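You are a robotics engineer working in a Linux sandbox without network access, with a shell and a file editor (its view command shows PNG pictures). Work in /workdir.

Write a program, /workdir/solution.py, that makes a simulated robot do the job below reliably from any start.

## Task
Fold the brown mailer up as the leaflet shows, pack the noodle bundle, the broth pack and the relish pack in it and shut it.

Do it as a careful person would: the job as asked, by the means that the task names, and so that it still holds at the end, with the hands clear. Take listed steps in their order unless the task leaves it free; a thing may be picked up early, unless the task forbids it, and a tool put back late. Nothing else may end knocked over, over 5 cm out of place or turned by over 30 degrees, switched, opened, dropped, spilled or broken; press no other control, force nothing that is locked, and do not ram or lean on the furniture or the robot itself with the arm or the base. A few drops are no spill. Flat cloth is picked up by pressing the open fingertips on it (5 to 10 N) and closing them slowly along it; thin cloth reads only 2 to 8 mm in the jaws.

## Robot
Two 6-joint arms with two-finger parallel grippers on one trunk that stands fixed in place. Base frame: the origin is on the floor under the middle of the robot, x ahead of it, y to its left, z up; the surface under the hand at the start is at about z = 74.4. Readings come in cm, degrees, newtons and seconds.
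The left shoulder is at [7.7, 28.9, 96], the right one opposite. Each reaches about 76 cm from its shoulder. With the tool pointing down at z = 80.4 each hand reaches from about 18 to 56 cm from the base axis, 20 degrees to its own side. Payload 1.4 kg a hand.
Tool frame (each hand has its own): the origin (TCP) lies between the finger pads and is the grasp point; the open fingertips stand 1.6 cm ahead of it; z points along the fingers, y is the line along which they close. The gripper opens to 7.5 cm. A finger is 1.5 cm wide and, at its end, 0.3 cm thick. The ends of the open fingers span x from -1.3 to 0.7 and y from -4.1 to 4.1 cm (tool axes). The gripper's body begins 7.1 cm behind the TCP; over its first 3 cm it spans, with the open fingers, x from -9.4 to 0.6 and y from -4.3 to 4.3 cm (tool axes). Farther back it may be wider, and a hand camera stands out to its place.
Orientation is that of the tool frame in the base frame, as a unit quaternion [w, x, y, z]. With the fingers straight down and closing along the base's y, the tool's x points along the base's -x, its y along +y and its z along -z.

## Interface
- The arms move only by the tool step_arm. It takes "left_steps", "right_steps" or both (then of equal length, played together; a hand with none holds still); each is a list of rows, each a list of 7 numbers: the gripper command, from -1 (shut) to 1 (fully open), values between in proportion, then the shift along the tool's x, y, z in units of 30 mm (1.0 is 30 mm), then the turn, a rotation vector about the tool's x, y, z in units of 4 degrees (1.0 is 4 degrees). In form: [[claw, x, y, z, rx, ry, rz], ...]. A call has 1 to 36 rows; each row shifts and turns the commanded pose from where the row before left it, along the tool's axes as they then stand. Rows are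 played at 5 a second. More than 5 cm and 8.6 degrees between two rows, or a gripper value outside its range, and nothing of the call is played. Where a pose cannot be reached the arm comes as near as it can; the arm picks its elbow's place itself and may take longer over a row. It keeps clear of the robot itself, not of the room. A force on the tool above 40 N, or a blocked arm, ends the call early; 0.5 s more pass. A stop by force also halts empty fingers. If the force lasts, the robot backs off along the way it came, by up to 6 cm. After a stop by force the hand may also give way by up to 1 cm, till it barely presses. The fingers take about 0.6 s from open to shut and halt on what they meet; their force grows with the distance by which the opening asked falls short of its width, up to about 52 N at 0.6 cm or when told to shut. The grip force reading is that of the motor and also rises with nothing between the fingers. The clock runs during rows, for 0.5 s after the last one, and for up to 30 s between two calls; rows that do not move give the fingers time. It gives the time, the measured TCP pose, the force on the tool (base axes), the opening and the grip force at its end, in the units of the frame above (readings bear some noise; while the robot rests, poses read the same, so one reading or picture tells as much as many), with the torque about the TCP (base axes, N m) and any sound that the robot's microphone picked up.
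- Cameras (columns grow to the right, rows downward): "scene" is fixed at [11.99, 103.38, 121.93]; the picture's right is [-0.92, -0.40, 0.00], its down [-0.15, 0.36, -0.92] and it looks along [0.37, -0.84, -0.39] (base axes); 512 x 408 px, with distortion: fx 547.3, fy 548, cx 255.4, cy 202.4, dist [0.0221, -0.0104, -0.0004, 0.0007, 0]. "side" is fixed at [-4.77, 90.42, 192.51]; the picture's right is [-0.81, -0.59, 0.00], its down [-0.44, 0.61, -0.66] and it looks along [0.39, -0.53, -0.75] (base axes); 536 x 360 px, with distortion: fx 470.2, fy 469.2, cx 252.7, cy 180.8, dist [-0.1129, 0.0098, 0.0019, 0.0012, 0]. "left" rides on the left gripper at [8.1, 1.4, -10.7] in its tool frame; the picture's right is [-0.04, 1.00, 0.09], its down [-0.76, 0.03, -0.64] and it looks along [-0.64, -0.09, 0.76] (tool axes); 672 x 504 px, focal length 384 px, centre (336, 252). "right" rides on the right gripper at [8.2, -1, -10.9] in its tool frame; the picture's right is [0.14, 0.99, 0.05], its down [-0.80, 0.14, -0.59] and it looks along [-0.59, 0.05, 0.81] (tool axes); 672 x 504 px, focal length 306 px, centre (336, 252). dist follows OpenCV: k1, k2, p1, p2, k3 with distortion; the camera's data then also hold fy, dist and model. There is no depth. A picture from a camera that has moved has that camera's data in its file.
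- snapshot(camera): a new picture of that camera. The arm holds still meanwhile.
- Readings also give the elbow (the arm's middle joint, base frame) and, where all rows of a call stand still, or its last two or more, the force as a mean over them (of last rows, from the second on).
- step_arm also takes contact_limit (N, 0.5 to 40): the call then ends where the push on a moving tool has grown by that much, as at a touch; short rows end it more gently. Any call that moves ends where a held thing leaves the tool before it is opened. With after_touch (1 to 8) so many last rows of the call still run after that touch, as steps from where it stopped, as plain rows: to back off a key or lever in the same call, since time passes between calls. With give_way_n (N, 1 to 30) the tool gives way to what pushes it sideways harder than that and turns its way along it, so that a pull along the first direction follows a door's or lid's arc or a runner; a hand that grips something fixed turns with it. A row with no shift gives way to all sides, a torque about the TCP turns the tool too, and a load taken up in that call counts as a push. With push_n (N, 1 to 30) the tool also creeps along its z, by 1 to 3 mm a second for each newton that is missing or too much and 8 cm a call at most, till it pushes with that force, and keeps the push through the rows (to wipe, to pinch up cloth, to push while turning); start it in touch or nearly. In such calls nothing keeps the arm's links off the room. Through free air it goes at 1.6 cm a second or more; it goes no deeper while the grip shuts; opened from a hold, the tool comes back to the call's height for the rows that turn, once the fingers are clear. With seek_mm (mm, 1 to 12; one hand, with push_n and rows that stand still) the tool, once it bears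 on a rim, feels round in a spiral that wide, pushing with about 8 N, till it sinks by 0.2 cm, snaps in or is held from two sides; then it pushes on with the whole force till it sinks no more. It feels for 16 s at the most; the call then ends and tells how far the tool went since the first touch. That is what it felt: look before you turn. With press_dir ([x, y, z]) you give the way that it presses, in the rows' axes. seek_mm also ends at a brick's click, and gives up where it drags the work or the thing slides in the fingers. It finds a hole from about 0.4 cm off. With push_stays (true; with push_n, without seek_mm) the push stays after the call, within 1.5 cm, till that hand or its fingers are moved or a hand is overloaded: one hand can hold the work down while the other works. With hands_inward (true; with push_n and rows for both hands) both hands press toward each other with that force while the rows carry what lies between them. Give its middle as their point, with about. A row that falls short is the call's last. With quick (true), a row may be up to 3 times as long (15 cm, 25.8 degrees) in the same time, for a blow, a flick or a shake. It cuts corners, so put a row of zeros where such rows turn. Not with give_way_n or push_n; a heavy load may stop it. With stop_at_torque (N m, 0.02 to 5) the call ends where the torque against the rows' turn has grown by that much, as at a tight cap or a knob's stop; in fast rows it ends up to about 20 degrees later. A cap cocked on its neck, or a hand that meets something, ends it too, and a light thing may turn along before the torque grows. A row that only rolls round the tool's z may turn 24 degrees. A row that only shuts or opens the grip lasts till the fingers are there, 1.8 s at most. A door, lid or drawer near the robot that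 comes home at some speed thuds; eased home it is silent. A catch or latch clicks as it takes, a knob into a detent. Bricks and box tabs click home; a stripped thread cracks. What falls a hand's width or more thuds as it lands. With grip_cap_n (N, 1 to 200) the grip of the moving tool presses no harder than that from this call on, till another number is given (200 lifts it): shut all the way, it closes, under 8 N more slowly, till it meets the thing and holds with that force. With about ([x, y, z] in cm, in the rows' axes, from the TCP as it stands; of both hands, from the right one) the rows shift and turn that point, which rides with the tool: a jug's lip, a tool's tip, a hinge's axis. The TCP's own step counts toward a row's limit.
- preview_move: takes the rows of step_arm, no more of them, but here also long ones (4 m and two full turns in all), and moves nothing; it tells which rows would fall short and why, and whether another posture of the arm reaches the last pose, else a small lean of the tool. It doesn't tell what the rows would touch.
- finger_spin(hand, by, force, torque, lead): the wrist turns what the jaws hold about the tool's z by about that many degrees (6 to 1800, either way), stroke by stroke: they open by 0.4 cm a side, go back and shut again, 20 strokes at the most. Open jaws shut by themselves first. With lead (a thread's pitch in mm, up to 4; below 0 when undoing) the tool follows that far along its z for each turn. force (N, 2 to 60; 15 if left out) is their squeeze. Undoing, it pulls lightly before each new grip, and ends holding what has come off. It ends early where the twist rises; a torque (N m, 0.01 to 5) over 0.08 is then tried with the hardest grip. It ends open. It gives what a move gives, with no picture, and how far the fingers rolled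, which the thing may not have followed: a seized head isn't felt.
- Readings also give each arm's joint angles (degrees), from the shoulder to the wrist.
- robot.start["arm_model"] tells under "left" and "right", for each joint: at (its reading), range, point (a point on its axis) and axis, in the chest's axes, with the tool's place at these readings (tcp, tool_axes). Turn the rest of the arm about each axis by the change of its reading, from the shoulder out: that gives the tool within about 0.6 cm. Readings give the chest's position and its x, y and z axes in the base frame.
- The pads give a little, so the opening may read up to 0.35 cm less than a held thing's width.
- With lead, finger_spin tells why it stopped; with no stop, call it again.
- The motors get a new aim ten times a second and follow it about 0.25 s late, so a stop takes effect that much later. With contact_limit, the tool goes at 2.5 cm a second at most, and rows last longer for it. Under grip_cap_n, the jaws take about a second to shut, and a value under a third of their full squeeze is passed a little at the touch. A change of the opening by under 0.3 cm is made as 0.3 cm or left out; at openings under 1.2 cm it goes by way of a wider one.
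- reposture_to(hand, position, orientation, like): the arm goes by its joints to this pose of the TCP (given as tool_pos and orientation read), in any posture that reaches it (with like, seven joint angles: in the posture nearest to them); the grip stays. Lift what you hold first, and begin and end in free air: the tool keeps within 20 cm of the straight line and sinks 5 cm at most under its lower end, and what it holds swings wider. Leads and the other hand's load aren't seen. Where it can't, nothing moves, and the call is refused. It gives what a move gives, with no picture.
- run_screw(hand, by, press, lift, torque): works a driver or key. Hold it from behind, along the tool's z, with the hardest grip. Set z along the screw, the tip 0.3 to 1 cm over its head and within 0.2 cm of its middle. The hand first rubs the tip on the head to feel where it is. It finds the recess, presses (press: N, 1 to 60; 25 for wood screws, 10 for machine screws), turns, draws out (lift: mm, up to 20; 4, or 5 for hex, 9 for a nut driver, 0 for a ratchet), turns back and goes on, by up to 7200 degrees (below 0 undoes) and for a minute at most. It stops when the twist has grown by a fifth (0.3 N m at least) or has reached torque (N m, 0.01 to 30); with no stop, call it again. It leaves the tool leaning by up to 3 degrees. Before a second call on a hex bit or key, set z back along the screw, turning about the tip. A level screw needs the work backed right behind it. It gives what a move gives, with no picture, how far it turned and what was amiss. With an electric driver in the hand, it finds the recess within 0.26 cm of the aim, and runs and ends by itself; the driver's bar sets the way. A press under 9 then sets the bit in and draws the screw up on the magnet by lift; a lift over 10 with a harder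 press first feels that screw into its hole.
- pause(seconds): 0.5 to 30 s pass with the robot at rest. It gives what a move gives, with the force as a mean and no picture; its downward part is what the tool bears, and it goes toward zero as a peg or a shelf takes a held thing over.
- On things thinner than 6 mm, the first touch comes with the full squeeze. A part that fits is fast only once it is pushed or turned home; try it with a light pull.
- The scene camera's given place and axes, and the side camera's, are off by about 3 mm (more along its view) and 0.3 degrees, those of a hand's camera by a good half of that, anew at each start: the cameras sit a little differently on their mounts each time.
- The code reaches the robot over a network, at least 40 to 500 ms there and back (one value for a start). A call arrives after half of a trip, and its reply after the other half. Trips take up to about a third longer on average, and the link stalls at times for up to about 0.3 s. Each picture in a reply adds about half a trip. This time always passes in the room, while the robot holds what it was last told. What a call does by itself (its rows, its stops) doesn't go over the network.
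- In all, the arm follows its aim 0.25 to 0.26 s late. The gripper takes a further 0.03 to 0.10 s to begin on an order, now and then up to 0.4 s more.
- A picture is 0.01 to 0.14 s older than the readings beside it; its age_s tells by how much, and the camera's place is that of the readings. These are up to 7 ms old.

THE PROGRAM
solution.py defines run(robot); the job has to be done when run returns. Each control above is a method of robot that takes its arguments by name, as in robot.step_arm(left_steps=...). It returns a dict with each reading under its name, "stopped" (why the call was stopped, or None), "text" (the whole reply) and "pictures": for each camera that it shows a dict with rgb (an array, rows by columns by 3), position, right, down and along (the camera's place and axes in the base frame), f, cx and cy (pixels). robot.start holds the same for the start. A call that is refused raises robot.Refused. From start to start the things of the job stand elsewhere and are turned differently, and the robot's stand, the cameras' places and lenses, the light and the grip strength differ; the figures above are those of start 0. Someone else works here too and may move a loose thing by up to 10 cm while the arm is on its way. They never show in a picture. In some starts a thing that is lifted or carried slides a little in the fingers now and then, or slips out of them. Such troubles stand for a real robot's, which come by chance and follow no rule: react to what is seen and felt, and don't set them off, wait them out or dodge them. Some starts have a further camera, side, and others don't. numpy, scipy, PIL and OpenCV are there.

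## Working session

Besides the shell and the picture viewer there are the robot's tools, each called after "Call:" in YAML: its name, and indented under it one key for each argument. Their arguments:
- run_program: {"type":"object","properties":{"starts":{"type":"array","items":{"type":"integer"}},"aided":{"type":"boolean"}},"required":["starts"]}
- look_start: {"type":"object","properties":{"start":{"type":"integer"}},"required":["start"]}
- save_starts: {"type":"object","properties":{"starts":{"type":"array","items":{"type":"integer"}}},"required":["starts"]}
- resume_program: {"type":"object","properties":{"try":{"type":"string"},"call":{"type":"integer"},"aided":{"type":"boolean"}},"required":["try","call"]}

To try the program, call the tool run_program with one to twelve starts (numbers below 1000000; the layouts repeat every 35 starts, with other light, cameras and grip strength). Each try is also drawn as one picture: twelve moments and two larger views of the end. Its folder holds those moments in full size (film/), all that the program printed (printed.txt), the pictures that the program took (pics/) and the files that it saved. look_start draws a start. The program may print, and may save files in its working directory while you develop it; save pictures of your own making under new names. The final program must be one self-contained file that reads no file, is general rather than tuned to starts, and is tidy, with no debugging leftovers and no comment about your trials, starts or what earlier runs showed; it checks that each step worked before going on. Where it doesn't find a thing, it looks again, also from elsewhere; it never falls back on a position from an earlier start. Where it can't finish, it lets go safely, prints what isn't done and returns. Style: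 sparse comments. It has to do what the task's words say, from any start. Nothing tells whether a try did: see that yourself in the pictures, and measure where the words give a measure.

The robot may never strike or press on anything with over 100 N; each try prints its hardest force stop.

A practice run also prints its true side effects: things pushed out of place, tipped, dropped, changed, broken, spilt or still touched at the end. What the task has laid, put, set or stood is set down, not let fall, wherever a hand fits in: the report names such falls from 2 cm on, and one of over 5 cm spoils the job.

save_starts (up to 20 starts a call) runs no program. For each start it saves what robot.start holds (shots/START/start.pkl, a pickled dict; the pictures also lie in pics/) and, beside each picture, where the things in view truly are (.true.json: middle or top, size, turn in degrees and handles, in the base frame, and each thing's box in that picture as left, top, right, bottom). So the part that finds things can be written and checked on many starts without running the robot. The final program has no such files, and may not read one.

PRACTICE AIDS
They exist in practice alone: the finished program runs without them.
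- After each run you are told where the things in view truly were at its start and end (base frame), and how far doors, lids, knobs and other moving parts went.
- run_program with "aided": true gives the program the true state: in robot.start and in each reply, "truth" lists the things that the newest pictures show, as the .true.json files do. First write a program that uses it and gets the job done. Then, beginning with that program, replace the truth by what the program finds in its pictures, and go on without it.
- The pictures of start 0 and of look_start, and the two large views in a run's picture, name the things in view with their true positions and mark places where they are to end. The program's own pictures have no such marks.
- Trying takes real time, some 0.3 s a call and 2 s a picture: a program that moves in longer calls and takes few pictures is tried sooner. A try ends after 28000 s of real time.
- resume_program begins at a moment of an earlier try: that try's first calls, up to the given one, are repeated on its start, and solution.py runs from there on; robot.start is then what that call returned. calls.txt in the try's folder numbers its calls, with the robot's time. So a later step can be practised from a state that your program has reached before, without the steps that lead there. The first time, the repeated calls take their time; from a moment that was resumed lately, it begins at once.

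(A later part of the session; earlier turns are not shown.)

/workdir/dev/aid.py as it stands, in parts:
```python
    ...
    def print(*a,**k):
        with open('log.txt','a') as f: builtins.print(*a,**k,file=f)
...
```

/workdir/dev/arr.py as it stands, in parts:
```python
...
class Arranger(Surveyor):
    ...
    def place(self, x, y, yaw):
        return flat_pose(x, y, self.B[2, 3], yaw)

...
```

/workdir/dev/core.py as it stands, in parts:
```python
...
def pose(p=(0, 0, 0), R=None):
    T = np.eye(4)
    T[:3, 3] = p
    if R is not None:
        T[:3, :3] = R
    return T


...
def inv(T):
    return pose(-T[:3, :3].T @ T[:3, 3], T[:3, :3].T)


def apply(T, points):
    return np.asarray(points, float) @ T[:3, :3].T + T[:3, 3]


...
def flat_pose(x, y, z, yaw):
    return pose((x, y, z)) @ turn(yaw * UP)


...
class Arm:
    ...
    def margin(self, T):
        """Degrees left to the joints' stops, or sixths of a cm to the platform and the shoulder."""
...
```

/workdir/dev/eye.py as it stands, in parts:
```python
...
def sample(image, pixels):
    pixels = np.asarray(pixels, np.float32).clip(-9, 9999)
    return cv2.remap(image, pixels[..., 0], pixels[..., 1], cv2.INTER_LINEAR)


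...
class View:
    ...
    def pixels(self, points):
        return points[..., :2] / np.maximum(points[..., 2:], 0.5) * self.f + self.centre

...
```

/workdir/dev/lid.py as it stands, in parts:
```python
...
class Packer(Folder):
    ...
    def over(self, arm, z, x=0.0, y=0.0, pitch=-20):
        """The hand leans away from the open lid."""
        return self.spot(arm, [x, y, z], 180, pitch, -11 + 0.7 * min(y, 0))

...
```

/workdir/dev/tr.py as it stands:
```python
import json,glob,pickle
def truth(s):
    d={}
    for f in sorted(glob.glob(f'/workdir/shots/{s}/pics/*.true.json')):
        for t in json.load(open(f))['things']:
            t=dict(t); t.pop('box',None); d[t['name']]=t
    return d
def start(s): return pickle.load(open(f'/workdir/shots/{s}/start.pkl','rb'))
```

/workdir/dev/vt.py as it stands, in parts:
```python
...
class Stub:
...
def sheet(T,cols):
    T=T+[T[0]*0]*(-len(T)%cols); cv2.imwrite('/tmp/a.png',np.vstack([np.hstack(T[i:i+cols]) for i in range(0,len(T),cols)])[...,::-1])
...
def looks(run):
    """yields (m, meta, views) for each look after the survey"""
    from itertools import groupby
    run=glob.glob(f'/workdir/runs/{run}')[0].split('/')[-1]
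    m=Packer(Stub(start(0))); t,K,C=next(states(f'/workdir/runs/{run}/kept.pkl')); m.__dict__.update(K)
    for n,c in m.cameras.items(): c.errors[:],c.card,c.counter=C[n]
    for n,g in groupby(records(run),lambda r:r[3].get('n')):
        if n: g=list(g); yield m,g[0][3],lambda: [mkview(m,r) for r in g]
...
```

```bash
cd /workdir/dev; cat room.py arr.py; cat mk.sh ed.py tr.sh l.sh
```

```text
# ---------------------------------------------------------------- the counter

MIDDLE = pose((0, 5, 0))
# The point looked at (turn towards the other arm, radius), the camera's distance from it, and the hand's facing, pitch and roll
CLOSE_VIEWS = [(0, 38, 30, 180, 4, 0), (0, 46, 28, 125, -12, 0), (12, 44, 42, 140, -42, 0), (5, 44, 38, 125, -20, -42),
               (0, 56, 38, 180, -33, 0), (6, 38, 36, 215, -10, 42), (-8, 48, 38, 225, -32, 0), (0, 38, 29, 255, -5, 0)]
OVERVIEWS = [(35, 32, 40, 180, -9, 0), (25, 54, 52, 180, -21, 0), (-12, 50, 52, 180, -20, 0), (-20, 32, 39, 180, -7, 0)]

CELL = 0.4
GRID = np.dstack(np.meshgrid(np.arange(6, 90, CELL), np.arange(-80, 80, CELL), 0, indexing="ij"))
PACKS = {"noodle": (13, 4.3), "broth": (11, 4.8), "relish": (7, 4.2)}
PACK_HEIGHT = 1.6


def rectangle(length, width):
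    return np.array([(-1, -1, 0), (1, -1, 0), (1, 1, 0), (-1, 1, 0)]) * (length / 2, width / 2, 0)


def cells(points):
    """(column, row) on the map."""
    return ((points - GRID[0, 0]) / CELL)[..., 1::-1]


def area(*polygons):
    mask = np.zeros(GRID.shape[:2], np.uint8)
    for polygon in polygons:
        cv2.fillPoly(mask, [np.round(cells(polygon)).astype(np.int32)], 1)
    return mask > 0


def distance_to(mask):
    return CELL * cv2.distanceTransform((~mask).astype(np.uint8), cv2.DIST_L2, 5).clip(0, 999)


def lookup(chart, points):
    column, row = np.moveaxis(np.round(cells(points)).astype(int), -1, 0)
    return chart[row.clip(0, chart.shape[0] - 1), column.clip(0, chart.shape[1] - 1)]


def median(layers):
    return np.ma.median(np.ma.masked_invalid(layers), axis=0).filled(0)


def from_above(view, z):
    """The picture's log colours as they lie on the map at this height; nan where it shows nothing of it."""
    points = apply(inv(view.place()), GRID + z * UP)
    pixels, (red, blue) = view.pixels(points), view.camera.counter
    top = np.log(sample(view.rgb, pixels) + 5) - np.float32([red, 0, -blue])
    top[(sample(view.clear, pixels) < 0.9) | (points[..., 2] < 3)] = np.nan
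    return top


def likeness(top, name, floor=None):
    """Where the colours fit this pack; floor marks the mailer's floor if that is what it lies on."""
    red, yellow = np.moveaxis(-np.diff(top, axis=2), 2, 0)
    light = np.nan_to_num(top[..., 1])
    glare = light > 5.5
    if name == "broth":
        return (red + yellow < -0.18) & (yellow < -0.05) & ~glare
    if name == "relish":
        return (red > 0.08) & (yellow < 0.7 * red)
    if floor is not None:
        return top[..., 2] > median(top[floor])[2] + 0.55
    plain = (red < 0.09) & (yellow < 0.35) & ((yellow > -0.07) | glare)
    total, count = (cv2.blur(image * np.float32(plain), (65, 65)) for image in (light, 1))
    sheen = cv2.morphologyEx(np.nan_to_num(top[..., 1], nan=9), cv2.MORPH_OPEN, np.ones((17, 17)))
    ground = np.maximum(total / (count + 1e-6), sheen)
    return plain & (light - ground + 2 * yellow.clip(0, 0.1) > np.interp(ground, [4.9, 5.3], [0.3, 0.11]))


def stencil(length, width, yaw):
    u, v = np.moveaxis(np.mgrid[-26:27, -26:27].T.swapaxes(0, 1) * CELL @ turn(yaw * UP)[:2, :2], 2, 0)
    return np.float32(0.5 - np.maximum(abs(u) - length / 2, abs(v) - width / 2) / CELL).clip(0, 1)


def viewing(p, distance, *stance):
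    """The pose in which the hand's camera has p in full view, clear of the fingers."""
    return hand(p, *stance) @ pose([0.37 * distance - 8.2, 0, 12.4 - 0.93 * distance])


class Surveyor(Eyes):
    to_edge = to_clutter = np.full(GRID.shape[:2], 99.0)

    def view(self, name):
        """Brown counts for the mailer only in front of the counter; the room has wood in it."""
        view = super().view(name)
        eye = view.place()
        pixels = 4 * np.indices(view.votes.shape[::-1]).T + 1.5
        rays = np.dstack([(pixels - view.centre) / view.f, np.ones(view.votes.shape)]) @ eye[:3, :3].T
        behind = eye[:3, 3] + rays * (self.B - eye)[2, 3] / np.minimum(rays[..., 2:], -0.01)
        bare = lookup(np.minimum(self.to_edge, self.to_clutter) * (GRID[..., 0] < 89), behind) > 0
        view.votes = np.where(bare, view.votes, view.votes.clip(max=0.1))
        return view

    def park(self, *arms):
        self.play({arm: self.sweep(arm, hand([32, 30 * arm.side, 92], 180 - 35 * arm.side, -5)) for arm in arms})

    def tour(self, arm, bearing, stops):
        for inward, radius, distance, facing, pitch, roll in stops:
            T = flat_pose(*arm.root[:2], self.B[2, 3], bearing - arm.side * inward)
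            self.swing(arm, T @ viewing([radius, 0, 0], distance, arm.side * facing, pitch, arm.side * roll), 7.5)
            self.wait(0.5)
            yield self.view(arm.name)

    def survey(self):
        views = [View(camera, self.robot.start["pictures"][name], self.arms) for name, camera in self.cameras.items()]
        self.find_blank(views)
        self.calibrate(views)
        self.park(*self.arms)
        views.append(self.view("scene"))
        for arm in self.arms:
            x, y, _ = (self.B @ MIDDLE)[:3, 3] - arm.root
            views += [*self.tour(arm, np.degrees(np.arctan2(y, x)).clip(-48, 48), CLOSE_VIEWS), *self.tour(arm, 0, OVERVIEWS)]
            self.park(arm)
            self.seat_camera([view for view in views if view.camera.arm is arm])
        self.calibrate(views)
        self.chart(views)
        return views

    def footprint(self, B):
        return area(*(apply(B, np.c_[panel[3], np.zeros(len(panel[3]))]) for panel in PANELS.values()))

    def to_packs(self, names):
        return distance_to(area(*(apply(self.packs[name], rectangle(*PACKS[name])) for name in names if self.packs[name] is not None)))

    def find_pack(self, views, name, region=True, level=0):
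        """The pack's pose if it lies in this region and this high above the counter, else None."""
        z, (length, width), votes, seen = self.B[2, 3] + level, PACKS[name], 0, 1e-6
        for view in views:
            top = from_above(view, z + PACK_HEIGHT / 2)
            like = np.float32(likeness(top, name, region if level else None))
            like, glary = (cv2.morphologyEx(like, cv2.MORPH_CLOSE, np.ones((n, n))) for n in (3, 9))
            like = np.where(top[..., 1] > 5.2, glary, like)
            rays = view.place()[:3, 3] - GRID - z * UP
            weight = np.isfinite(top[..., 0]) * (rays[..., 2] / np.linalg.norm(rays, axis=2)) ** 3
            votes, seen = votes + weight * (2 * like - 1), seen + weight
        votes, yaws, scores = np.float32(votes / seen), np.arange(0, 180, 5), []
        for yaw in yaws:
            inside, ring = stencil(length, width, yaw), stencil(length + 6, width + 6, yaw) - stencil(length + 3, width + 3, yaw)
            scores.append(cv2.filter2D(votes, -1, inside / inside.sum()) - 2 * cv2.filter2D(votes.clip(0), -1, ring / ring.sum()))
        scores = np.array(scores) * (region & (self.to_clutter > 1) & (self.to_edge + np.roll(self.to_edge, -15, axis=0) > 0))
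        _, row, column = np.unravel_index(scores.argmax(), scores.shape)
        self.last = scores.max(), votes
        if scores.max() < 0.15:
            return None
        weights = (scores - scores.max() + 0.08).clip(0) * (np.linalg.norm(GRID - GRID[row, column], axis=2) < 4)
        x, y, _ = np.tensordot(weights.sum(0), GRID, 2) / weights.sum()
        return flat_pose(x, y, z, np.angle(weights.sum((1, 2)) @ np.exp(2j * np.radians(yaws)), deg=True) / 2)

    def chart(self, views):
        """Maps how far each place is from the counter's edges and from what stands on it. Only lines at its height
        coincide in all views."""
        slopes = median([np.dstack([cv2.Sobel(top, -1, *way, ksize=5) for way in ((0, 1), (1, 0))])
                         for top in (from_above(view, self.B[2, 3]) for view in views)])
        slopes[grown(self.footprint(self.B), 2 / CELL)] = np.nan

        def strengths(frame, length):
            lines = apply(frame, np.dstack(np.meshgrid(np.arange(0, 40, CELL), np.arange(-length / 2, length / 2), 0)))
            across = np.float32(frame[0, 0] * slopes[..., :3] + frame[1, 0] * slopes[..., 3:])
            return np.r_[np.linalg.norm(median(sample(across, cells(lines))), axis=1), 7]

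        def first_line(x, y, way, length, slants):
            """Its slant, and the places on this side of it."""
            frames = [flat_pose(x, y, 0, way + slant) for slant in slants]
            strength = np.array([strengths(frame, length) for frame in frames])
            first = np.argmax(strength.max(0) > 6)
            best = strength[:, first:first + 10].max(1).argmax()
            return slants[best], apply(inv(frames[best]), GRID)[..., 0] < CELL * np.argmax(strength[best] > 6)

        (a, left), (b, right) = (first_line(55, 40 * side, 90 * side, 44, range(-15, 16)) for side in (1, -1))
        counter = left & right & first_line(40, 0, 180, 100, (a + b) / 2 + np.arange(-2, 3))[1]
        self.to_edge = distance_to(~counter)
        self.packs = {name: self.find_pack(views, name) for name in ("broth", "relish")}
        lines = (np.linalg.norm(slopes, axis=2) > 20) & (self.to_packs(self.packs) > 5) & (self.to_edge > 4) & (GRID[..., 0] > 45)
        _, labels, boxes, _ = cv2.connectedComponentsWithStats(np.uint8(grown(lines, 2)))
        clutter = lines & (boxes[labels, 2:4].max(2) > 22 / CELL)
        self.to_clutter = distance_to(np.maximum.accumulate(clutter, axis=0))
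        self.packs["noodle"] = self.find_pack(views, "noodle")
        self.last = np.linalg.norm(slopes, axis=2)


# ---------------------------------------------------------------- making room

# Where the mailer stands (x, y, yaw) while its back wall is raised, turned over and let down, and from then on
RAISING, TURNING, LOWERING = (31.2, 4, -107), (32, 2, -132), (36, 1, -110)
BENCH, PROPPING, PACKING = (39.5, 0, -90), (37.5, 0, -101), (41, 1, -92)
# Where the right hand begins the first fold, how far it rocks, and how it then spans the wall
PINCH_POINT, ROCKED, SPANNING = (4, -12.2, 0), hand([4, -7.5, 3], 0, -10, -48), hand([6.3, -9.3, 0.5], 0, -16)
PRESS_POINTS = np.c_[mirrored([(4, -9), (12.7, -9), (13.5, 0), (20, 0), (12.7, 8.7), (11.7, 19), (5, 26.5)]), np.full(14, CARD)]
GRIP_HEIGHT, PACKING_PITCHES, ALL_PITCHES = 0.45, (-20, -10, -30), (-20, -10, -30, 0, -40, -48, 10, 20)


def bearing(arm, p):
    return np.degrees(np.arctan2(*(p - arm.root)[1::-1]))


def easy(arm, p):
    """The tip at p, leaning towards the shoulder as far as the distance calls for."""
    return hand(p, bearing(arm, p) + 180, -np.clip(1.2 * (np.hypot(*(p - arm.root)[:2]) - 28), 0, 45))


class Arranger(Surveyor):
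    load = None  # the arm that carries a pack, and the pose in which it took it

    def other(self, arm):
        return self.right if arm is self.left else self.left

    def rise(self, arm, by=10):
        self.move(arm, arm.now, pose(by * UP) @ arm.now)

    def hop(self, arm, T, opening=None, height=8.5):
        """Goes to T by a way that lies above the walls."""
        A, B = (pose(max(0, self.B[2, 3] + height - P[2, 3]) * UP) @ P for P in (arm.aim, T))
        if A[2, 3] > arm.aim[2, 3] + 0.5:
            self.move(arm, A)
        self.swing(arm, B, opening)
        if B[2, 3] > T[2, 3] + 0.5:
            self.move(arm, T)

    def place(self, x, y, yaw):
        return flat_pose(x, y, self.B[2, 3], yaw)

    def route(self):
        """Poses that lead the flat blank to where folding begins: to a spot with room to turn, round, and on."""
        to_packs = self.to_packs(PACKS)

        def blank(state):
            return self.place(*state) @ inv(MIDDLE)

        def trouble(state):
            outline = apply(blank(state), EDGE_POINT[::3, :3])
            room = lookup(self.to_clutter, outline).min(), lookup(to_packs, outline).min(), lookup(self.to_edge, state)
            return np.subtract((3, 2, 18), room).clip(0) @ (2, 0.3, 0.25)

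        def way(x, y, laps):
            yaw = start[2] + wrap(goal[2] - start[2]) + 360 * laps
            corners = np.array([start, (x, y, start[2]), (x, y, yaw), (*goal[:2], yaw)])
            return np.vstack([np.linspace(a, b, int(np.linalg.norm((b - a) / (1, 1, 3))) + 2) for a, b in zip(corners, corners[1:])])

        def strain(B):
            room = lookup(self.to_edge, apply(B, PINCH_POINT)), self.right.margin(B @ ROCKED), self.right.margin(B @ SPANNING)
            return np.subtract((3, 28, 15), room).clip(0) @ (1, 0.25, 0.4)

        start = np.r_[(self.B @ MIDDLE)[:2, 3], heading(self.B)]
        goal = min(np.array(list(product(range(38, 58), range(-18, 1, 2), range(-140, -110, 5)))),
                   key=lambda state: trouble(state) + strain(blank(state)) + abs(state - (41, -6, -120)) @ (0.1, 0.1, 0.04))
        ways = [way(*via) for via in product(range(37, 56, 3), range(-16, 17, 4), (-1, 0, 1))]
        return list(map(blank, min((way for way in ways if len(way) < 150), key=lambda way: len(way) / 8 + sum(map(trouble, way[::4])))))

    def stroke(self, way):
        """The paths of two fingers that press on the blank and take it as far along this way as they can."""
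        way = [B for B in way[:70] if gap(way[0], B)[1] < 66]
        paths = np.array([apply(B, PRESS_POINTS) for B in way]).swapaxes(0, 1)
        usable = [np.array([[arm.margin(easy(arm, p)) > 4 and arm.margin(easy(arm, p + 5 * UP)) > 0 for p in path] for path in paths])
                  & (lookup(self.to_edge, paths) > 1.5) for arm in self.arms]
        apart = (paths[:, None] - paths)[..., 1]
        steps = (usable[0][:, None] & usable[1] & (apart > 19)).cumprod(2)
        stretch = [abs(np.linalg.norm((paths - arm.root)[..., :2], axis=2) - 38) for arm in self.arms]
        merit = steps.sum(2) - (steps * np.maximum(stretch[0][:, None], stretch[1])).max(2) / 2 * 1.0
        pair = np.unravel_index(np.where(steps[..., 1], merit, -99).argmax(), merit.shape)
        if steps[pair].sum() < 2:
            raise Failed("the blank is out of reach")
        return {arm: paths[i, :steps[pair].sum()] for arm, i in zip(self.arms, pair)}, way[steps[pair].sum() - 1]

    def slide_blank(self, way):
        def pressing(arm, p, drag=0):
            return arm.joints_for(arm.loaded(easy(arm, p), drag - 12 * UP)), 0

        paths, end = self.stroke(way)
        self.play({arm: self.sweep(arm, easy(arm, path[0] + 5 * UP), 0) for arm, path in paths.items()})
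        if self.moved():
            return
        self.play({arm: self.line(arm, [easy(arm, path[0])], 1.2) + [pressing(arm, path[0])] for arm, path in paths.items()})
        drags = {arm: [5 * v / (np.linalg.norm(v) + 0.02) for v in np.gradient(path, axis=0)] for arm, path in paths.items()}
        self.play({arm: [pressing(arm, *step) for step in zip(path, drags[arm])] for arm, path in paths.items()})
        note(self, 'slid', *self.arms)
        self.play({arm: self.line(arm, [pose(-0.5 * UP) @ arm.now, easy(arm, path[-1] + 5 * UP)]) for arm, path in paths.items()})
        self.B = end
        self.look()

    def moved(self):
        before = self.B
        self.look()
        return np.any(np.greater(gap(before, self.B), (1, 4)))

    def seek_pack(self, name):
        views = []
        for arm in self.arms:
            self.park(*self.arms)
            views += [self.view("scene"), *self.tour(arm, 0, OVERVIEWS)]
        self.park(*self.arms)
        self.packs[name] = self.find_pack(views, name, ~area(apply(self.B, rectangle(23, 14))) & (GRID[..., 0] < 75))
        if self.packs[name] is None:
            raise Failed(f"the {name} pack is not to be seen")

    def pack_moved(self, name, arm):
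        before = self.packs[name]
        near = np.linalg.norm((GRID - before[:3, 3])[..., :2], axis=2) < 15
        self.packs[name] = self.find_pack([self.view("scene"), self.view(arm.name)], name, near)
        if self.packs[name] is None:
            self.seek_pack(name)
            return True
        shift, turned = gap(before, self.packs[name])
        return shift > 1.5 or 10 < turned < 170

    def grasp(self, P, pitches):
        """(arm, pitch, pose) of the easiest way to take a pack that lies at P, if there is one."""
        found = []
        for arm, back, pitch, roll, skew in product(self.arms, (0, 180), pitches, (0, -8, 8), (0, -15, 15)):
            T = hand(P[:3, 3] + (GRIP_HEIGHT + abs(roll) / 35) * UP, heading(P) + back + skew, pitch, roll)
            if (margin := min(arm.margin(T), arm.margin(pose(9 * UP) @ T), arm.margin(T @ pose(-6 * UP)))) > 3:
                ease = min(margin, 20 + margin / 10) - abs(roll) / 2 - abs(skew) / 2 - abs(pitch + 20) / 8 + arm.side * P[1, 3] / 3
                found.append((ease, arm, pitch, T))
        for _, arm, pitch, T in sorted(found, key=lambda grasp: -grasp[0]):
            if self.allowed(arm, T @ pose(-6 * UP), pose([-1, 0, 0]) @ T, pose([-1, 0, 6]) @ T):
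                return arm, pitch, T

    def drag(self, name):
        """Slides a pack that lies too near or too far, with a fingertip on its top."""
        P = self.packs[name]
        arm = self.left if P[1, 3] > 0 else self.right
        step = pose(7 * unit([40 - P[0, 3], (arm.root[1] - P[1, 3]) / 2, 0]))
        stances = product(range(90, 271, 15), range(-50, 26, 15), range(-30, 31, 15))
        T = max((hand(P[:3, 3] + PACK_HEIGHT * UP, *stance) for stance in stances),
                key=lambda T: min(15, *map(arm.margin, (T, step @ T, pose(7 * UP) @ T))) - 10 * T[2, 2])
        self.hop(arm, pose(UP) @ T, 0)
        self.move(arm, arm.loaded(T, -5 * UP), arm.loaded(step @ T, 0.4 * step[:3, 3] - 5 * UP), speed=0.7)
        note(self, 'dragged', arm)
        self.rise(arm, 7)
        self.grip(arm, 7.5)
        self.pack_moved(name, arm)

    def pick(self, name, pitches):
        if self.packs[name] is None:
            self.seek_pack(name)
        for _ in range(10):
            if not (grasp := self.grasp(self.packs[name], pitches)):
                self.drag(name)
                continue
            arm, pitch, T = grasp
            self.hop(arm, T @ pose(-6 * UP), 7.5)
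            before = self.packs[name]
            if self.pack_moved(name, arm):
                continue
            T = pose((self.packs[name] - before)[:3, 3]) @ T
            self.move(arm, pose(2.2 * UP) @ T, opening=PACKS[name][1] + 2.5)
            self.settle(arm, pose(2.2 * UP) @ T, 0.2, 2)
            self.move(arm, pose(-2.2 * UP) @ arm.aim, speed=1)
            self.settle(arm, T, 0.15, 2)
            self.grip(arm, 0, 6)
            note(self, 'picked', arm)
            self.move(arm, pose(3.5 * UP) @ T)
            if 3 < arm.width < 6:
                self.packs[name], self.load = None, (arm, T)
                return arm, pitch
            self.release(arm, 7.5)
        raise Failed(f"the {name} pack could not be taken")

    def shelve(self, name, to_work):
        """Puts a pack down where it is out of the way and easy to take."""
        arm, pitch = self.pick(name, ALL_PITCHES)
        room = np.min([self.to_edge - 1, self.to_clutter - 4, to_work, self.to_packs(set(PACKS) - {name}) - 1], axis=0)
        out = (GRID - arm.root) * (1, 1, 0)
        radius = np.linalg.norm(out, axis=2) + 1e-6
        room = np.min([lookup(room, GRID + t * (PACKS[name][0] - 4) * out / radius[..., None]) for t in (-0.5, 0, 0.5)], axis=0)
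        merit = np.minimum(room, 6) - np.maximum(0, abs(radius - 38) - 10) - np.linalg.norm(GRID - arm.now[:3, 3] * (1, 1, 0), axis=2) / 40
        for p in GRID.reshape(-1, 3)[np.argsort(-merit.ravel())] + (self.B[2, 3] + GRIP_HEIGHT) * UP:
            T = hand(p, bearing(arm, p) + 180, pitch)
            if min(arm.margin(T), arm.margin(pose(9 * UP) @ T)) > 3:
                break
        self.set_down(arm, T)
        self.packs[name] = self.place(*p[:2], bearing(arm, p))
        self.pack_moved(name, arm)
        self.park(arm)

    def set_down(self, arm, T):
        self.hop(arm, pose(1.5 * UP) @ T, height=4.5)
        self.load = None
        require(arm.width > 3, "a pack slipped out")
        self.move(arm, arm.loaded(T, -2 * UP), speed=0.7)
        note(self, 'set down', arm)
        self.release(arm, 7.5)
        self.move(arm, pose(8 * UP) @ T)

    def arrange(self):
        for name in PACKS:
            if self.packs[name] is None:
                self.seek_pack(name)
        shelved = []
        for _ in range(20):
            way = self.route()
            stops = [way[-1]] + [self.place(*stop) for stop in (RAISING, TURNING, LOWERING)]
            swept = way[::2] + [blend(A, B, t) for A, B in zip(stops, stops[1:]) for t in np.linspace(0, 1, 6)]
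            to_work = distance_to(np.any([area(apply(self.place(*BENCH), rectangle(76, 22))), *map(self.footprint, swept)], axis=0))
            awkward = [name for name, P in self.packs.items() if name not in shelved
                       and (to_work[self.to_packs([name]) == 0].min() < 1 or not self.grasp(P, PACKING_PITCHES))]
            if awkward:
                shelved.append(awkward[0])
                self.shelve(awkward[0], to_work)
            elif np.any(np.greater(gap(self.B, way[-1]), (2, 6))):
                self.slide_blank(way)
            else:
                return self.park(self.left)
        raise Failed("the blank could not be brought into reach")
#!/bin/bash
cd /workdir/dev; cat "$@" > ../solution.py
def sub(f,a,b,n=1):
    s=open(f).read(); assert s.count(a)>=1,(f,a); open(f,'w').write(s.replace(a,b) if n==0 else s.replace(a,b,n))
def between(f,a,b,new):
    s=open(f).read(); i=s.index(a); j=s.index(b,i+1) if b else len(s); open(f,'w').write(s[:i]+new+s[j:])
#!/bin/bash
# troubles per run
r=${1:-$(ls /workdir/runs | tail -1 | cut -c1-3)}
for d in /workdir/runs/${r}*; do echo "== $(basename $d)"; awk '/^--/{s=$0} / t[0-9]+/{match($0,/ t[0-9]+/);t=substr($0,RSTART,RLENGTH)} /^Trouble|^GAVE|^DONE|Error|FAILED/{print t,s,"|",$0}' $d/log.txt | sed 's/Trouble: //; s/-- //; s/the //g' | cut -c1-${2:-130}; done
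#!/bin/bash
# l.sh [run] [tail n] [width]
r=${1:-$(ls /workdir/runs | tail -1 | cut -c1-3)}
for d in /workdir/runs/${r}*; do echo "== $(basename $d)"; sed -E 's/,7[2-5]\.[0-9]\]/]/; s/\[ +/[/g; s/  +/ /g' $d/log.txt | tail -n ${2:-500} | cut -c1-${3:-170}; done
```

```bash
cd /workdir/runs; for d in 05[4-9]* 060*; do echo "== $d"; grep -E '^\*in|^inside' $d/log.txt | sed -E 's/ t[0-9]+.*//; s/\[ +/[/g; s/  +/ /g' | head -4 | tr '\n' '|' | cut -c1-220; echo; done; cat /workdir/dev/ie.py
```

```text
== 054_start23

== 054_start28

== 054_start3

== 054_start32

== 055_start7

== 056_start23

== 056_start3

== 056_start32

== 057_start1
*in n[-0.3 -0. 1. ]-1/0|inside None 0.00|

== 057_start18
*in n[0.7 0.4 1.1]1/0|inside None 0.00|

== 057_start23
*in n[0.4 0. 1.1]0/0|inside None 0.13|

== 057_start28
*in n[-0.3 0.3 1.1]-1/0|inside None 0.01|

== 057_start3
*in n[1.8 0.1 1. ]0/0|inside [-1.64 0.12] 0.41|*in n[0.5 0.2 1. ]0/0|inside [-0.27 0.2 ] 0.52|

== 057_start32
*in n[-0.4 -0. 1.1]-1/0|inside [-0.57 0.27] 0.31|*in n[-0.4 -0. 1.1]-1/0 b[0.5 -0.3 2.6]-1/0|inside [0.68 -0.11] 0.88|

== 058_start32

== 059_start32

== 060_start13

== 060_start19
*in n[-0.5 0.1 1.1]0/0|inside [0.24 0.03] 0.80|*in n[-0.5 0.1 1.1]0/0 b[0.6 0.1 2.7]0/0|inside [-0.18 0.16] 0.99|

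== 060_start2

== 060_start22

== 060_start24
*in n[-1.7 0. 1.1]0/0|inside [-1.47 0.02] 0.53|*in n[-0.3 0.3 1.1]-1/0|inside [-0.26 0.25] 0.68|

== 060_start26
*in n[-0.5 0.2 1. ]0/0|inside [-0.29 0.1 ] 0.63|*in n[-0.5 0.2 1. ]0/0 b[0.9 0.2 2.6]-1/0|inside [-0.83 0.24] 0.74|

== 060_start4

== 060_start9
*in n[-0.2 0.1 1.1]0/0|inside [0.86 -0.31] 0.72|*in n[-1.3 0.6 1.1]1/0|inside [-0.21 0.02] 0.72|

from vt import *
T=[]
for run in sys.argv[1:]:
  tr=[l for l in open(f'/workdir/runs/{run}/log.txt') if l.startswith('*in')]; size=[v['size'] for k,v in truth(int(run.split('start')[1])%35).items() if k.startswith('noodle')]
  for m,M,V in looks(run):
    if M['tag']=='inside' and M['pack']=='noodle':
        m.B=M['B']; v=V(); s=''
        for up in 0,.6:
            P=m.find_pack(v,M['pack'],area(apply(m.B, rectangle(19,11))),M['level']+up); s+=f" {(inv(m.B)@P)[:2,3].round(1)} {m.last[0]:.2f}"
        print(run,s,tr.pop(0).strip(),size)
        top=np.nan_to_num(np.exp(from_above(v[0],m.B[2,3]+1.9)))
        im=v[0].rgb.clip(0,255).astype('u1')
        for pts,c in (apply(m.B,rectangle(19.2,11.5)+.3*UP),(0,255,0)),(apply(m.B,rectangle(19.2,11.5)+6.5*UP),(0,255,255)),(apply(P,rectangle(13,4.3)+UP),(255,0,0)): cv2.polylines(im,[v[0].pixels(apply(inv(v[0].place()),pts)).astype(int)],True,c)
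        T.append(cv2.resize(im,(448,336)))
sheet(T,3)grep: 055_start7/log.txt: No such file or directory
```

```bash
cd /workdir/runs; for d in 060_start13 060_start22 060_start4 060_start19; do echo "== $d"; awk '/^-- raising the back/{p=1} /^-- setting/{p=0} p' $d/log.txt | sed -E 's/,7[2-5]\.[0-9]\]/]/; s/\[ +/[/g; s/  +/ /g' | head -18 | cut -c1-170; done
```

```text
== 060_start13
-- raising the back wall
*tow e(-0.2,0.1,0) t306 box[32.1,4.1]-107/2 F89
up t318 box[35.9,2.4,79.6]-103/65 F10 B65 LBe2 Lo2 Lw1 |r [7.1 2. 11.9] F[5 -7 4] w0.22/55 |l [-7. 11.7 0. ] F[1 -1 21]
up t320 box[40.1,1.4,79.7]-104/110 F-15 B109 Lo-0 |r [6.6 10.9 12.1] F[1 -3 9] w0.22/55 |l [-7. 11.7 0. ] F[-1 0 22]
left t324 box[40.8,1.2,79.7]-107/112 F-18 B112 LFe-1 Lo-1 |r [6.6 11.4 12. ] F[1 -1 6] w0.22/55
beyond t327 box[42.2,0.8,78.7]-107/131 F-27 B131 Rw1 |r [6.5 14.4 10. ] F[0 1 4] w0.22/55
turned t329 box[38.8,-3.4,78.3]-131/136 F-22 B136 Ro-1 |r [6.1 13.2 9.3] F[-3 2 5] w0.22/56
to 131 t331 box[39.0,-3.8,78.4]-132/140 F-19 lid3 |r [6.3 13.9 8.9] F[1 -1 5] w0.22/55
to 137 t332 box[39.4,-4.1,78.4]-133/146 F-18 B138 RBe-1 Ro-2 lid8 |r [6.3 14.9 8.4] F[-1 -1 6] w0.22/55
to 143 t334 box[39.7,-4.3,78.4]-133/151 F-18 B139 RBe-2 lid12 |r [6.3 15.7 7.8] F[1 0 9] w0.22/55
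over t342 box[39.7,-4.3,78.4]-133/151 |r [6.3 15.6 7.8] F[1 1 8] w0.22/55
back t346 box[36.2,-1.4,80.1]-131/87 F-11 B87 RBe0 Ro-1 lid0 |r [6.2 4.6 12.9] F[-1 -1 1] w0.22/55
*back_wall e(7.7,4.1,-11) dB-76 t350 box[42.1,8.7,80.0]-116/98 F-27 B98 RBe1 Lo-0
Trouble: the back wall does not stay up
*let_go e(1.1,6.5,-2) t369 box[41.7,5.8,80.0]-101/81 F-4 LBe0
*moved e(0.2,6.4,-36) t373 box[40.9,6.0,79.9]-102/74 B74
Trouble: the mailer keeps moving
*let_go e(-0.0,6.9,-8) t390 box[40.2,6.2,79.8]-104/72 Ro-0
== 060_start22
-- raising the back wall
*tow e(-0.1,-0.0,-0) t320 box[33.8,4.2]-109/0 F82
up t331 box[37.1,2.3,78.4]-104/59 F18 B59 lid1 Lw1 |r [7.1 1.4 11.9] F[4 -8 7] w0.27/26 |l [-7. 11.7 0.2] F[2 -1 23]
up t334 box[41.9,1.1,78.9]-104/108 F-14 B108 |r [6.2 11.3 12.7] F[2 -3 11] w0.29/27 |l [-7. 11.7 0.2] F[0 0 24]
left t338 box[42.3,1.1,78.8]-105/111 F-18 B111 LFe-2 Lo-1 |r [6.1 11.8 12.6] F[2 -1 7] w0.27/25
beyond t340 box[42.9,1.1,77.5]-109/135 F-29 B135 |r [6. 14. 10.] F[1 -1 6] w0.25/25
turned t343 box[38.3,-2.9,77.5]-131/137 F-23 B136 Ro-1 |r [5.6 13.3 9.7] F[-2 1 4] w0.25/24
to 131 t344 box[38.6,-3.3,77.5]-131/141 F-20 B137 lid4 |r [5.7 14.1 9.3] F[0 -1 5] w0.25/24
to 137 t346 box[38.9,-3.6,77.5]-132/146 F-19 B138 RBe-1 lid8 |r [5.8 15. 8.7] F[1 0 7] w0.25/24
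to 143 t347 box[39.2,-3.8,77.6]-132/152 F-18 B139 RBe-2 lid13 |r [5.7 15.8 8.1] F[0 1 8] w0.25/24
over t356 box[39.2,-3.8,77.6]-132/152 |r [5.7 15.9 8.2] F[0 0 8] w0.25/24
back t359 box[35.7,-0.7,79.2]-132/93 B93 RBe0 lid0 |r [5.7 4.7 13.4] F[1 0 4] w0.25/24
*back_wall e(7.5,-8.3,-77) dB-143 t363 box[27.9,7.1,76.4]-112/153 F-118 B140 RFe1 RBe-8 lid67
Trouble: the back wall does not stay up
*let_go e(-4.1,-42.9,-138) t380 box[33.1,-13.5,81.7]-101/127 F-60 B91 LFe-1 RBe-1 Ro1 lid36
Trouble: the right hand cannot reach [-6.3 7.2 82. ] [110. 44. 75. 80. 93. 173.]
*let_go e(-4.2,-42.9,-138) t393 box[33.1,-13.5,81.7]-101/127
Trouble: the right hand cannot reach [-6.3 7.2 82. ] [110. 44. 75. 80. 93. 173.]
== 060_start4
-- raising the back wall
*tow e(-0.1,0.1,0) t301 box[31.4,4.1]-108/1
Trouble: the left hand cannot reach [44.6 7.4 74.6] [25. 77. 33. 88. 65. -88.]
*let_go e(-0.0,0.0,-0) t324 box[33.0,2.7]-105/0
*moved e(-0.2,-0.0,0) t328 box[33.0,2.7]-105/0 F50
 !! 331 right hand out of reach, approached as far as the arm can: row 3 (row 3: the arm would meet the robot's body; short by 0.4 cm and 0.0 degrees)
 !! 332 right hand out of reach, approached as far as the arm can: row 1 (row 1: the arm would meet the robot's body; short by 2.8 cm and 4.0 degrees)
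Trouble: a move fell short
*let_go e(-0.1,0.0,-0) t349 box[33.0,2.7]-105/0
*moved e(-0.1,-0.0,0) t353 box[33.0,2.7]-105/0
 !! 356 right hand out of reach, approached as far as the arm can: row 1 (row 1: the arm would meet the robot's body; short by 0.6 cm and 0.0 degrees)
Trouble: a move fell short
*let_go e(-0.1,0.0,-0) t372 box[33.0,2.7]-105/0
*moved e(-0.1,0.0,0) t376 box[33.0,2.7]-105/0
 !! 379 right hand out of reach, approached as far as the arm can: row 1 (row 1: the arm would meet the robot's body; short by 1.3 cm and 0.0 degrees)
Trouble: a move fell short
*let_go e(0.0,0.1,-0) t395 box[33.0,2.7]-105/0
GAVE UP raising the back wall
== 060_start19
-- raising the back wall
*tow e(-0.0,0.0,-0) t336 box[31.9,4.4]-109/2 F84 B2
up t350 box[35.8,2.8,79.4]-106/69 F5 B68 LBe1 lid1 Lw1 |r [7.4 2.6 11.6] F[2 -4 -1] w0.21/52 |l [-7.3 11.6 0.2] F[2 -2 24]
up t353 box[39.8,1.6,79.3]-106/110 F-15 B110 |r [7.2 10.8 11.4] F[3 -3 3] w0.21/52 |l [-7.2 11.6 0.2] F[-1 -1 22]
left t357 box[40.1,1.7,79.3]-108/110 LFe-2 Lo-1 |r [7.1 10.8 11.4] F[1 -1 6] w0.21/52
beyond t360 box[41.7,1.2,78.5]-109/127 F-21 B126 |r [6.9 13.6 9.9] F[1 1 4] w0.21/52
turned t363 box[39.3,-3.5,78.1]-132/134 F-20 B133 |r [6.5 13.3 9. ] F[-3 2 2] w0.21/52
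to 131 t364 box[39.5,-3.8,78.0]-132/137 F-17 B135 lid2 |r [6.7 13.9 8.6] F[1 -2 3] w0.21/51
to 137 t366 box[39.9,-4.2,78.0]-133/143 B137 RBe-1 Ro-1 lid6 |r [6.7 14.9 8.1] F[1 -1 5] w0.21/52
to 143 t367 box[40.2,-4.5,78.0]-133/148 F-16 B138 RBe-2 Ro-2 lid10 |r [6.7 15.6 7.6] F[0 -2 6] w0.21/53
over t376 box[40.2,-4.5,78.0]-133/148 |r [6.7 15.6 7.6] F[0 -1 7] w0.21/52
back t380 box[36.9,-1.6,80.1]-131/79 F-4 B78 RBe0 Ro-1 lid1 |r [6.7 4.7 12.5] F[0 0 0] w0.21/52
*back_wall e(-0.1,0.1,0) t384 box[36.5,1.9]-109/1 F87 B67 Lo0 Ro1
```

```bash
cd /workdir/runs; for d in 057* 060*; do echo "== $d"; grep -E '^\*grab_front|^\*take_front|^front taken' $d/log.txt | head -3 | sed -E 's/,7[2-5]\.[0-9]\]/]/; s/\[ +/[/g; s/  +/ /g' | cut -c1-130; done
```

```text
== 057_start1
*grab_front e(-0.1,0.2,0) t260 box[38.2,-2.3]-116/1 F88 B1
*take_front e(-0.0,0.1,0) t272 box[38.8,-2.7]-117/0 B-0
front taken t272 box[38.8,-2.7]-117/0 |r [6.8 -6.3 0.8] F[0 0 6] w0.26/26
== 057_start18
*grab_front e(-0.1,-0.1,-0) t293 box[41.6,-2.5]-127/1 F87 B1
*take_front e(-0.1,-0.1,0) t300 box[42.0,-2.9]-128/0 F89 B-0
front taken t300 box[42.0,-2.9]-128/0 |r [7. -5.7 0.3] F[2 0 11] w0.21/52
== 057_start23
*grab_front e(0.3,0.6,-0) t542 box[40.0,-3.8]-118/3 F83 B3
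*take_front e(0.1,0.1,-0) t552 box[40.7,-4.5]-119/0 F88 B-0
front taken t552 box[40.7,-4.5]-119/0 |r [7. -6. 0.5] F[0 -1 7] w0.23/34
== 057_start28
*grab_front e(-0.0,-0.0,0) t296 box[39.5,0.6]-123/0 F88
*take_front e(0.0,-0.1,0) t307 box[40.1,0.0]-125/0 F87
front taken t307 box[40.1,0.0]-125/0 |r [6.6 -6.6 1.2] F[0 -1 10] w0.26/18
== 057_start3
*grab_front e(-0.0,0.1,-0) t401 box[43.8,-1.9]-125/1 F86
*take_front e(-0.0,-0.1,-0) t416 box[44.6,-2.3]-126/0 F87
front taken t416 box[44.6,-2.3]-126/0 |r [6.4 -6. 1. ] F[-1 0 7] w0.27/11
== 057_start32
*grab_front e(0.2,0.2,0) t293 box[37.3,-3.6]-111/0 F62
*take_front e(0.4,0.1,0) t300 box[37.8,-3.7]-111/0 F88
front taken t300 box[37.8,-3.7]-111/0 |r [7.6 -6.2 0.7] F[1 0 9] w0.20/58
== 060_start13
*grab_front e(-0.2,-0.1,0) t291 box[46.5,-2.2]-125/0 F86
*take_front e(-0.3,-0.2,0) t298 box[47.3,-2.7]-126/0 F87
front taken t298 box[47.3,-2.7]-126/0 |r [6.5 -6.3 1.1] F[0 1 12] w0.22/56
== 060_start19
*grab_front e(0.1,0.5,-0) t315 box[46.6,1.7]-125/3 F84 B3
*take_front e(0.0,-0.0,-0) t328 box[47.3,1.1]-126/0 F86 B0
front taken t328 box[47.3,1.1]-126/0 |r [7.3 -6.2 0.3] F[2 0 7] w0.34/7
== 060_start2
*grab_front e(0.1,0.4,-0) t302 box[39.6,-3.5]-136/3 F85 B2
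*take_front e(-0.0,-0.0,-0) t309 box[39.8,-4.6]-137/0 F88 B0 RBe1 Rw1
front taken t309 box[39.8,-4.6]-137/0 |r [6.2 -6.2 0.5] F[0 1 8] w0.22/51
== 060_start22
*grab_front e(-0.1,-0.0,-0) t298 box[41.2,-1.9]-116/0 F88
*take_front e(-0.1,-0.0,-0) t313 box[43.0,-2.2]-117/0 F86
front taken t313 box[43.0,-2.2]-117/0 |r [6.2 -6.3 1.7] F[4 0 15] w0.25/24
== 060_start24
*grab_front e(0.0,0.1,0) t234 box[44.2,-2.2]-130/1 F85 B1
*take_front e(-0.1,-0.1,0) t249 box[44.5,-2.7]-131/0 F87 B0
front taken t249 box[44.5,-2.7]-131/0 |r [6.6 -5.6 0.8] F[2 0 9] w0.28/14
== 060_start26
*grab_front e(0.2,0.5,0) dF-5 t350 box[45.1,-0.3]-130/2 F87 B2
*take_front e(0.0,0.1,-0) t362 box[45.6,-1.1]-131/0 F88 B-0
front taken t362 box[45.6,-1.1]-131/0 |r [7.3 -6.1 0.4] F[0 0 9] w0.25/24
== 060_start4
*grab_front e(-0.2,-0.1,-0) t286 box[38.7,-3.4]-117/0 F57
*take_front e(-0.1,-0.1,-0) t294 box[39.3,-3.4]-118/0 F88
front taken t294 box[39.3,-3.4]-118/0 |r [6.5 -5.7 0.7] F[0 0 8] w0.22/37
== 060_start9
*grab_front e(-0.2,0.0,-0) t249 box[40.2,-3.5]-116/1 F74
*take_front e(-0.0,-0.0,0) t260 box[40.7,-3.6]-117/0 F88
front taken t260 box[40.7,-3.6]-117/0 |r [6.7 -6.3 0.8] F[1 -1 8] w0.26/22
```

```bash
cd /workdir/dev; cat vt.py | head -50; cat > ie2.py <<'E'
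from vt import *
T=[]
for run in sys.argv[1:]:
  for m,M,V in looks(run):
    if M['tag']=='inside' and M['pack']=='noodle':
        m.B=M['B']; v=V()[0]
        g=np.dstack(np.meshgrid(np.arange(-11,11,.1),np.arange(6,-6,-.1),[1.7])).reshape(120,220,3)
        px=v.pixels(apply(inv(v.place())@m.B,g)); im=sample(v.rgb,px)+2
        r=np.log(im[...,0]/im[...,2]); r=np.dstack([(255*(1.1-r)/1.1).clip(0,255)]*3)
        T.append(np.hstack([im.clip(0,255),r]).astype('u1')); break
sheet(T,3)
E
./py ie2.py 057_start1 057_start18 057_start23 057_start28 057_start3 057_start32 060_start19 060_start24 060_start26 060_start9
```

```text
exec(''.join(open(f'/workdir/dev/{f}.py').read() for f in ('core','boxm','eye','room','arr','fold','lid')))
from tr import *
import time,sys
exec(open('/workdir/dev/aid.py').read().split("KNOWN=")[0])
class Stub:
    def __init__(s,st): s.start=st
def draw(m,views,w=448,cols=3,path='/tmp/a.png'):
    T=[]
    for v in views:
        im=(v.rgb*(.6+.4*v.clear[...,None])).clip(0,255).astype('u1'); fr=m.frames()
        cv2.drawContours(im,cv2.findContours(v.cover(v.outline(fr)[0],v.clear.shape),1,1)[0],-1,(0,255,0))
        for p in getattr(v.edges(fr,.4),'found',[]): cv2.circle(im,tuple(p.round().astype(int)),1,(0,0,255),-1)
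        T.append(cv2.resize(im,(w,w*3//4),interpolation=cv2.INTER_AREA))
    if not path: return T
    sheet(T,cols)
def sheet(T,cols):
    T=T+[T[0]*0]*(-len(T)%cols); cv2.imwrite('/tmp/a.png',np.vstack([np.hstack(T[i:i+cols]) for i in range(0,len(T),cols)])[...,::-1])
def berr(B,T): D=inv(T)@B; return np.r_[D[:3,3],heading(D)]
def records(run):
    with open(glob.glob(f'/workdir/runs/{run}/views.pkl')[0],'rb') as f:
        while f.peek(1): yield pickle.load(f)
def mkview(m,rec):
    n,p,A,meta=rec
    for a,s in zip(m.arms,A): a.reading,a.q,a.width=s
    m.robot.snapshot=lambda camera:{'pictures':{n:{**p,'rgb':cv2.imdecode(p['rgb'],1)}}}; v=m.view(n); v.meta=meta; return v
def surveyed(run,cls=Packer,side=False):
    s=int(run.split('start')[1]); m=cls(Stub(start(s%35))); R=list(islice(records(run),30))
    if not any(r[0]=='side' for r in R): R=R[:28]
    if not side: R=[r for r in R if r[0]!='side']; pass
    V=[mkview(m,r) for r in R[:len(m.cameras)]]; m.find_blank(V); m.calibrate(V); V+=[mkview(m,r) for r in R[len(V):]]
    for a in m.arms: m.seat_camera([v for v in V if v.camera.arm is a])
    m.calibrate(V); return m,V
def cached(run,cls=Packer,side=False):
    import os
    p=f'/tmp/sv_{run}_{side}.pkl'
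    if not os.path.exists(p):
        m,V=surveyed(run,cls,side); pickle.dump((m.B,{n:(c.errors.copy(),c.card,c.counter) for n,c in m.cameras.items()}),open(p,'wb')); return m,V
    s=int(run.split('start')[1]); m=cls(Stub(start(s%35))); m.B,C=pickle.load(open(p,'rb'))
    m.cameras={n:m.cameras.get(n) or Camera(n,None) for n in C}
    for n,c in m.cameras.items(): c.errors[:],c.card,c.counter=C[n]
    R=list(islice(records(run),30)); R=R if any(r[0]=='side' for r in R) else R[:28]
    return m,[mkview(m,r) for r in R if r[0] in C]
def note(*a): pass
def states(path):
    with open(path,'rb') as f:
        while f.peek(1): yield pickle.load(f)
def looks(run):
    """yields (m, meta, views) for each look after the survey"""
    from itertools import groupby
    run=glob.glob(f'/workdir/runs/{run}')[0].split('/')[-1]
```

View /tmp/a.png

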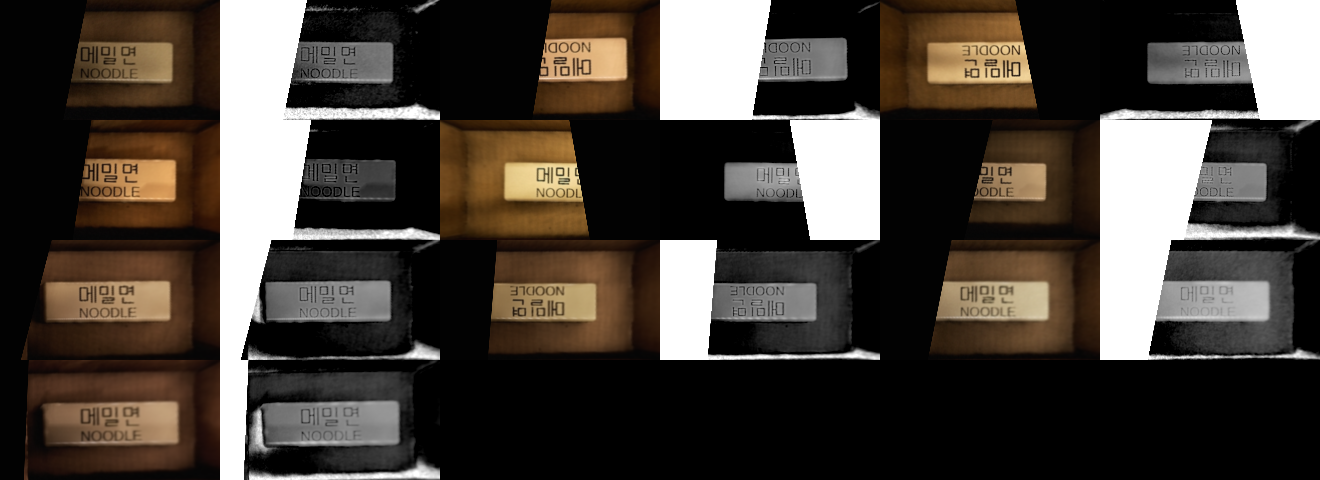

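```bash
cd /workdir/dev; cat > ie3.py <<'E'
from vt import *
m=Packer(Stub(start(0))); m.B=flat_pose(41,1,74.4,-92)
G={a.name:[] for a in m.arms}
for s in range(35):
    n=Packer(Stub(start(s)))
    for a in n.arms:
        p=start(s)['pictures'][a.name]; G[a.name].append((inv(a.reading)@pose(p["position"], np.c_[p["right"], p["down"], p["along"]]),p['f'],p['cx'],p['cy']))
for z,x,y,pitch in [(13,-1.5,-3,-14),(13,-4,-3,-8),(15,-4,-3,-8),(15,-4.5,-3,-4),(15,-5,-3,0),(17,-5,-3,-6),(15,-4,-3,-14)]:
    s=''
    for a in m.arms:
        T=m.over(a,z,x,y,pitch); near=[];hid=[]
        for g,f,cx,cy in G[a.name]:
            xs=np.arange(-16,0,.1); P=apply(inv(T@g)@m.B,np.c_[xs*a.side,0*xs,0*xs+1.8]); near.append(xs[np.argmax(P[:,1]/P[:,2]*f+cy>0)])
            c=(inv(m.B)@T@g)[:3,3]*[a.side,1,1]; hid.append(-9.6+(-9.6-c[0])*4.7/(c[2]-6.5))
        s+=f' | {a.name} margin {a.margin(T):.0f} near {np.percentile(near,[50,90,100]).round(1)} hidden {max(hid):.1f}'
    print(z,x,y,pitch,s)
E
./py ie3.py
```

```text
13 -1.5 -3 -14  | left margin 48 near [-6.7 -4.9 -4. ] hidden -8.6 | right margin 47 near [-6.4 -4.1 -3.1] hidden -8.6
13 -4 -3 -8  | left margin 44 near [-10.3  -8.5  -7.6] hidden -8.3 | right margin 42 near [-10.   -7.7  -6.8] hidden -8.3
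15 -4 -3 -8  | left margin 40 near [-10.   -8.1  -7.1] hidden -8.4 | right margin 38 near [-9.7 -7.3 -6.3] hidden -8.4
15 -4.5 -3 -4  | left margin 37 near [-11.4  -9.5  -8.5] hidden -8.6 | right margin 34 near [-11.1  -8.7  -7.7] hidden -8.5
15 -5 -3 0  | left margin 33 near [-12.8 -10.9  -9.9] hidden -8.7 | right margin 30 near [-12.5 -10.   -9.1] hidden -8.7
17 -5 -3 -6  | left margin 35 near [-11.2  -9.2  -8.1] hidden -8.4 | right margin 32 near [-11.   -8.3  -7.3] hidden -8.4
15 -4 -3 -14  | left margin 45 near [-8.7 -6.8 -5.8] hidden -8.1 | right margin 44 near [-8.4 -5.9 -4.9] hidden -8.1
```

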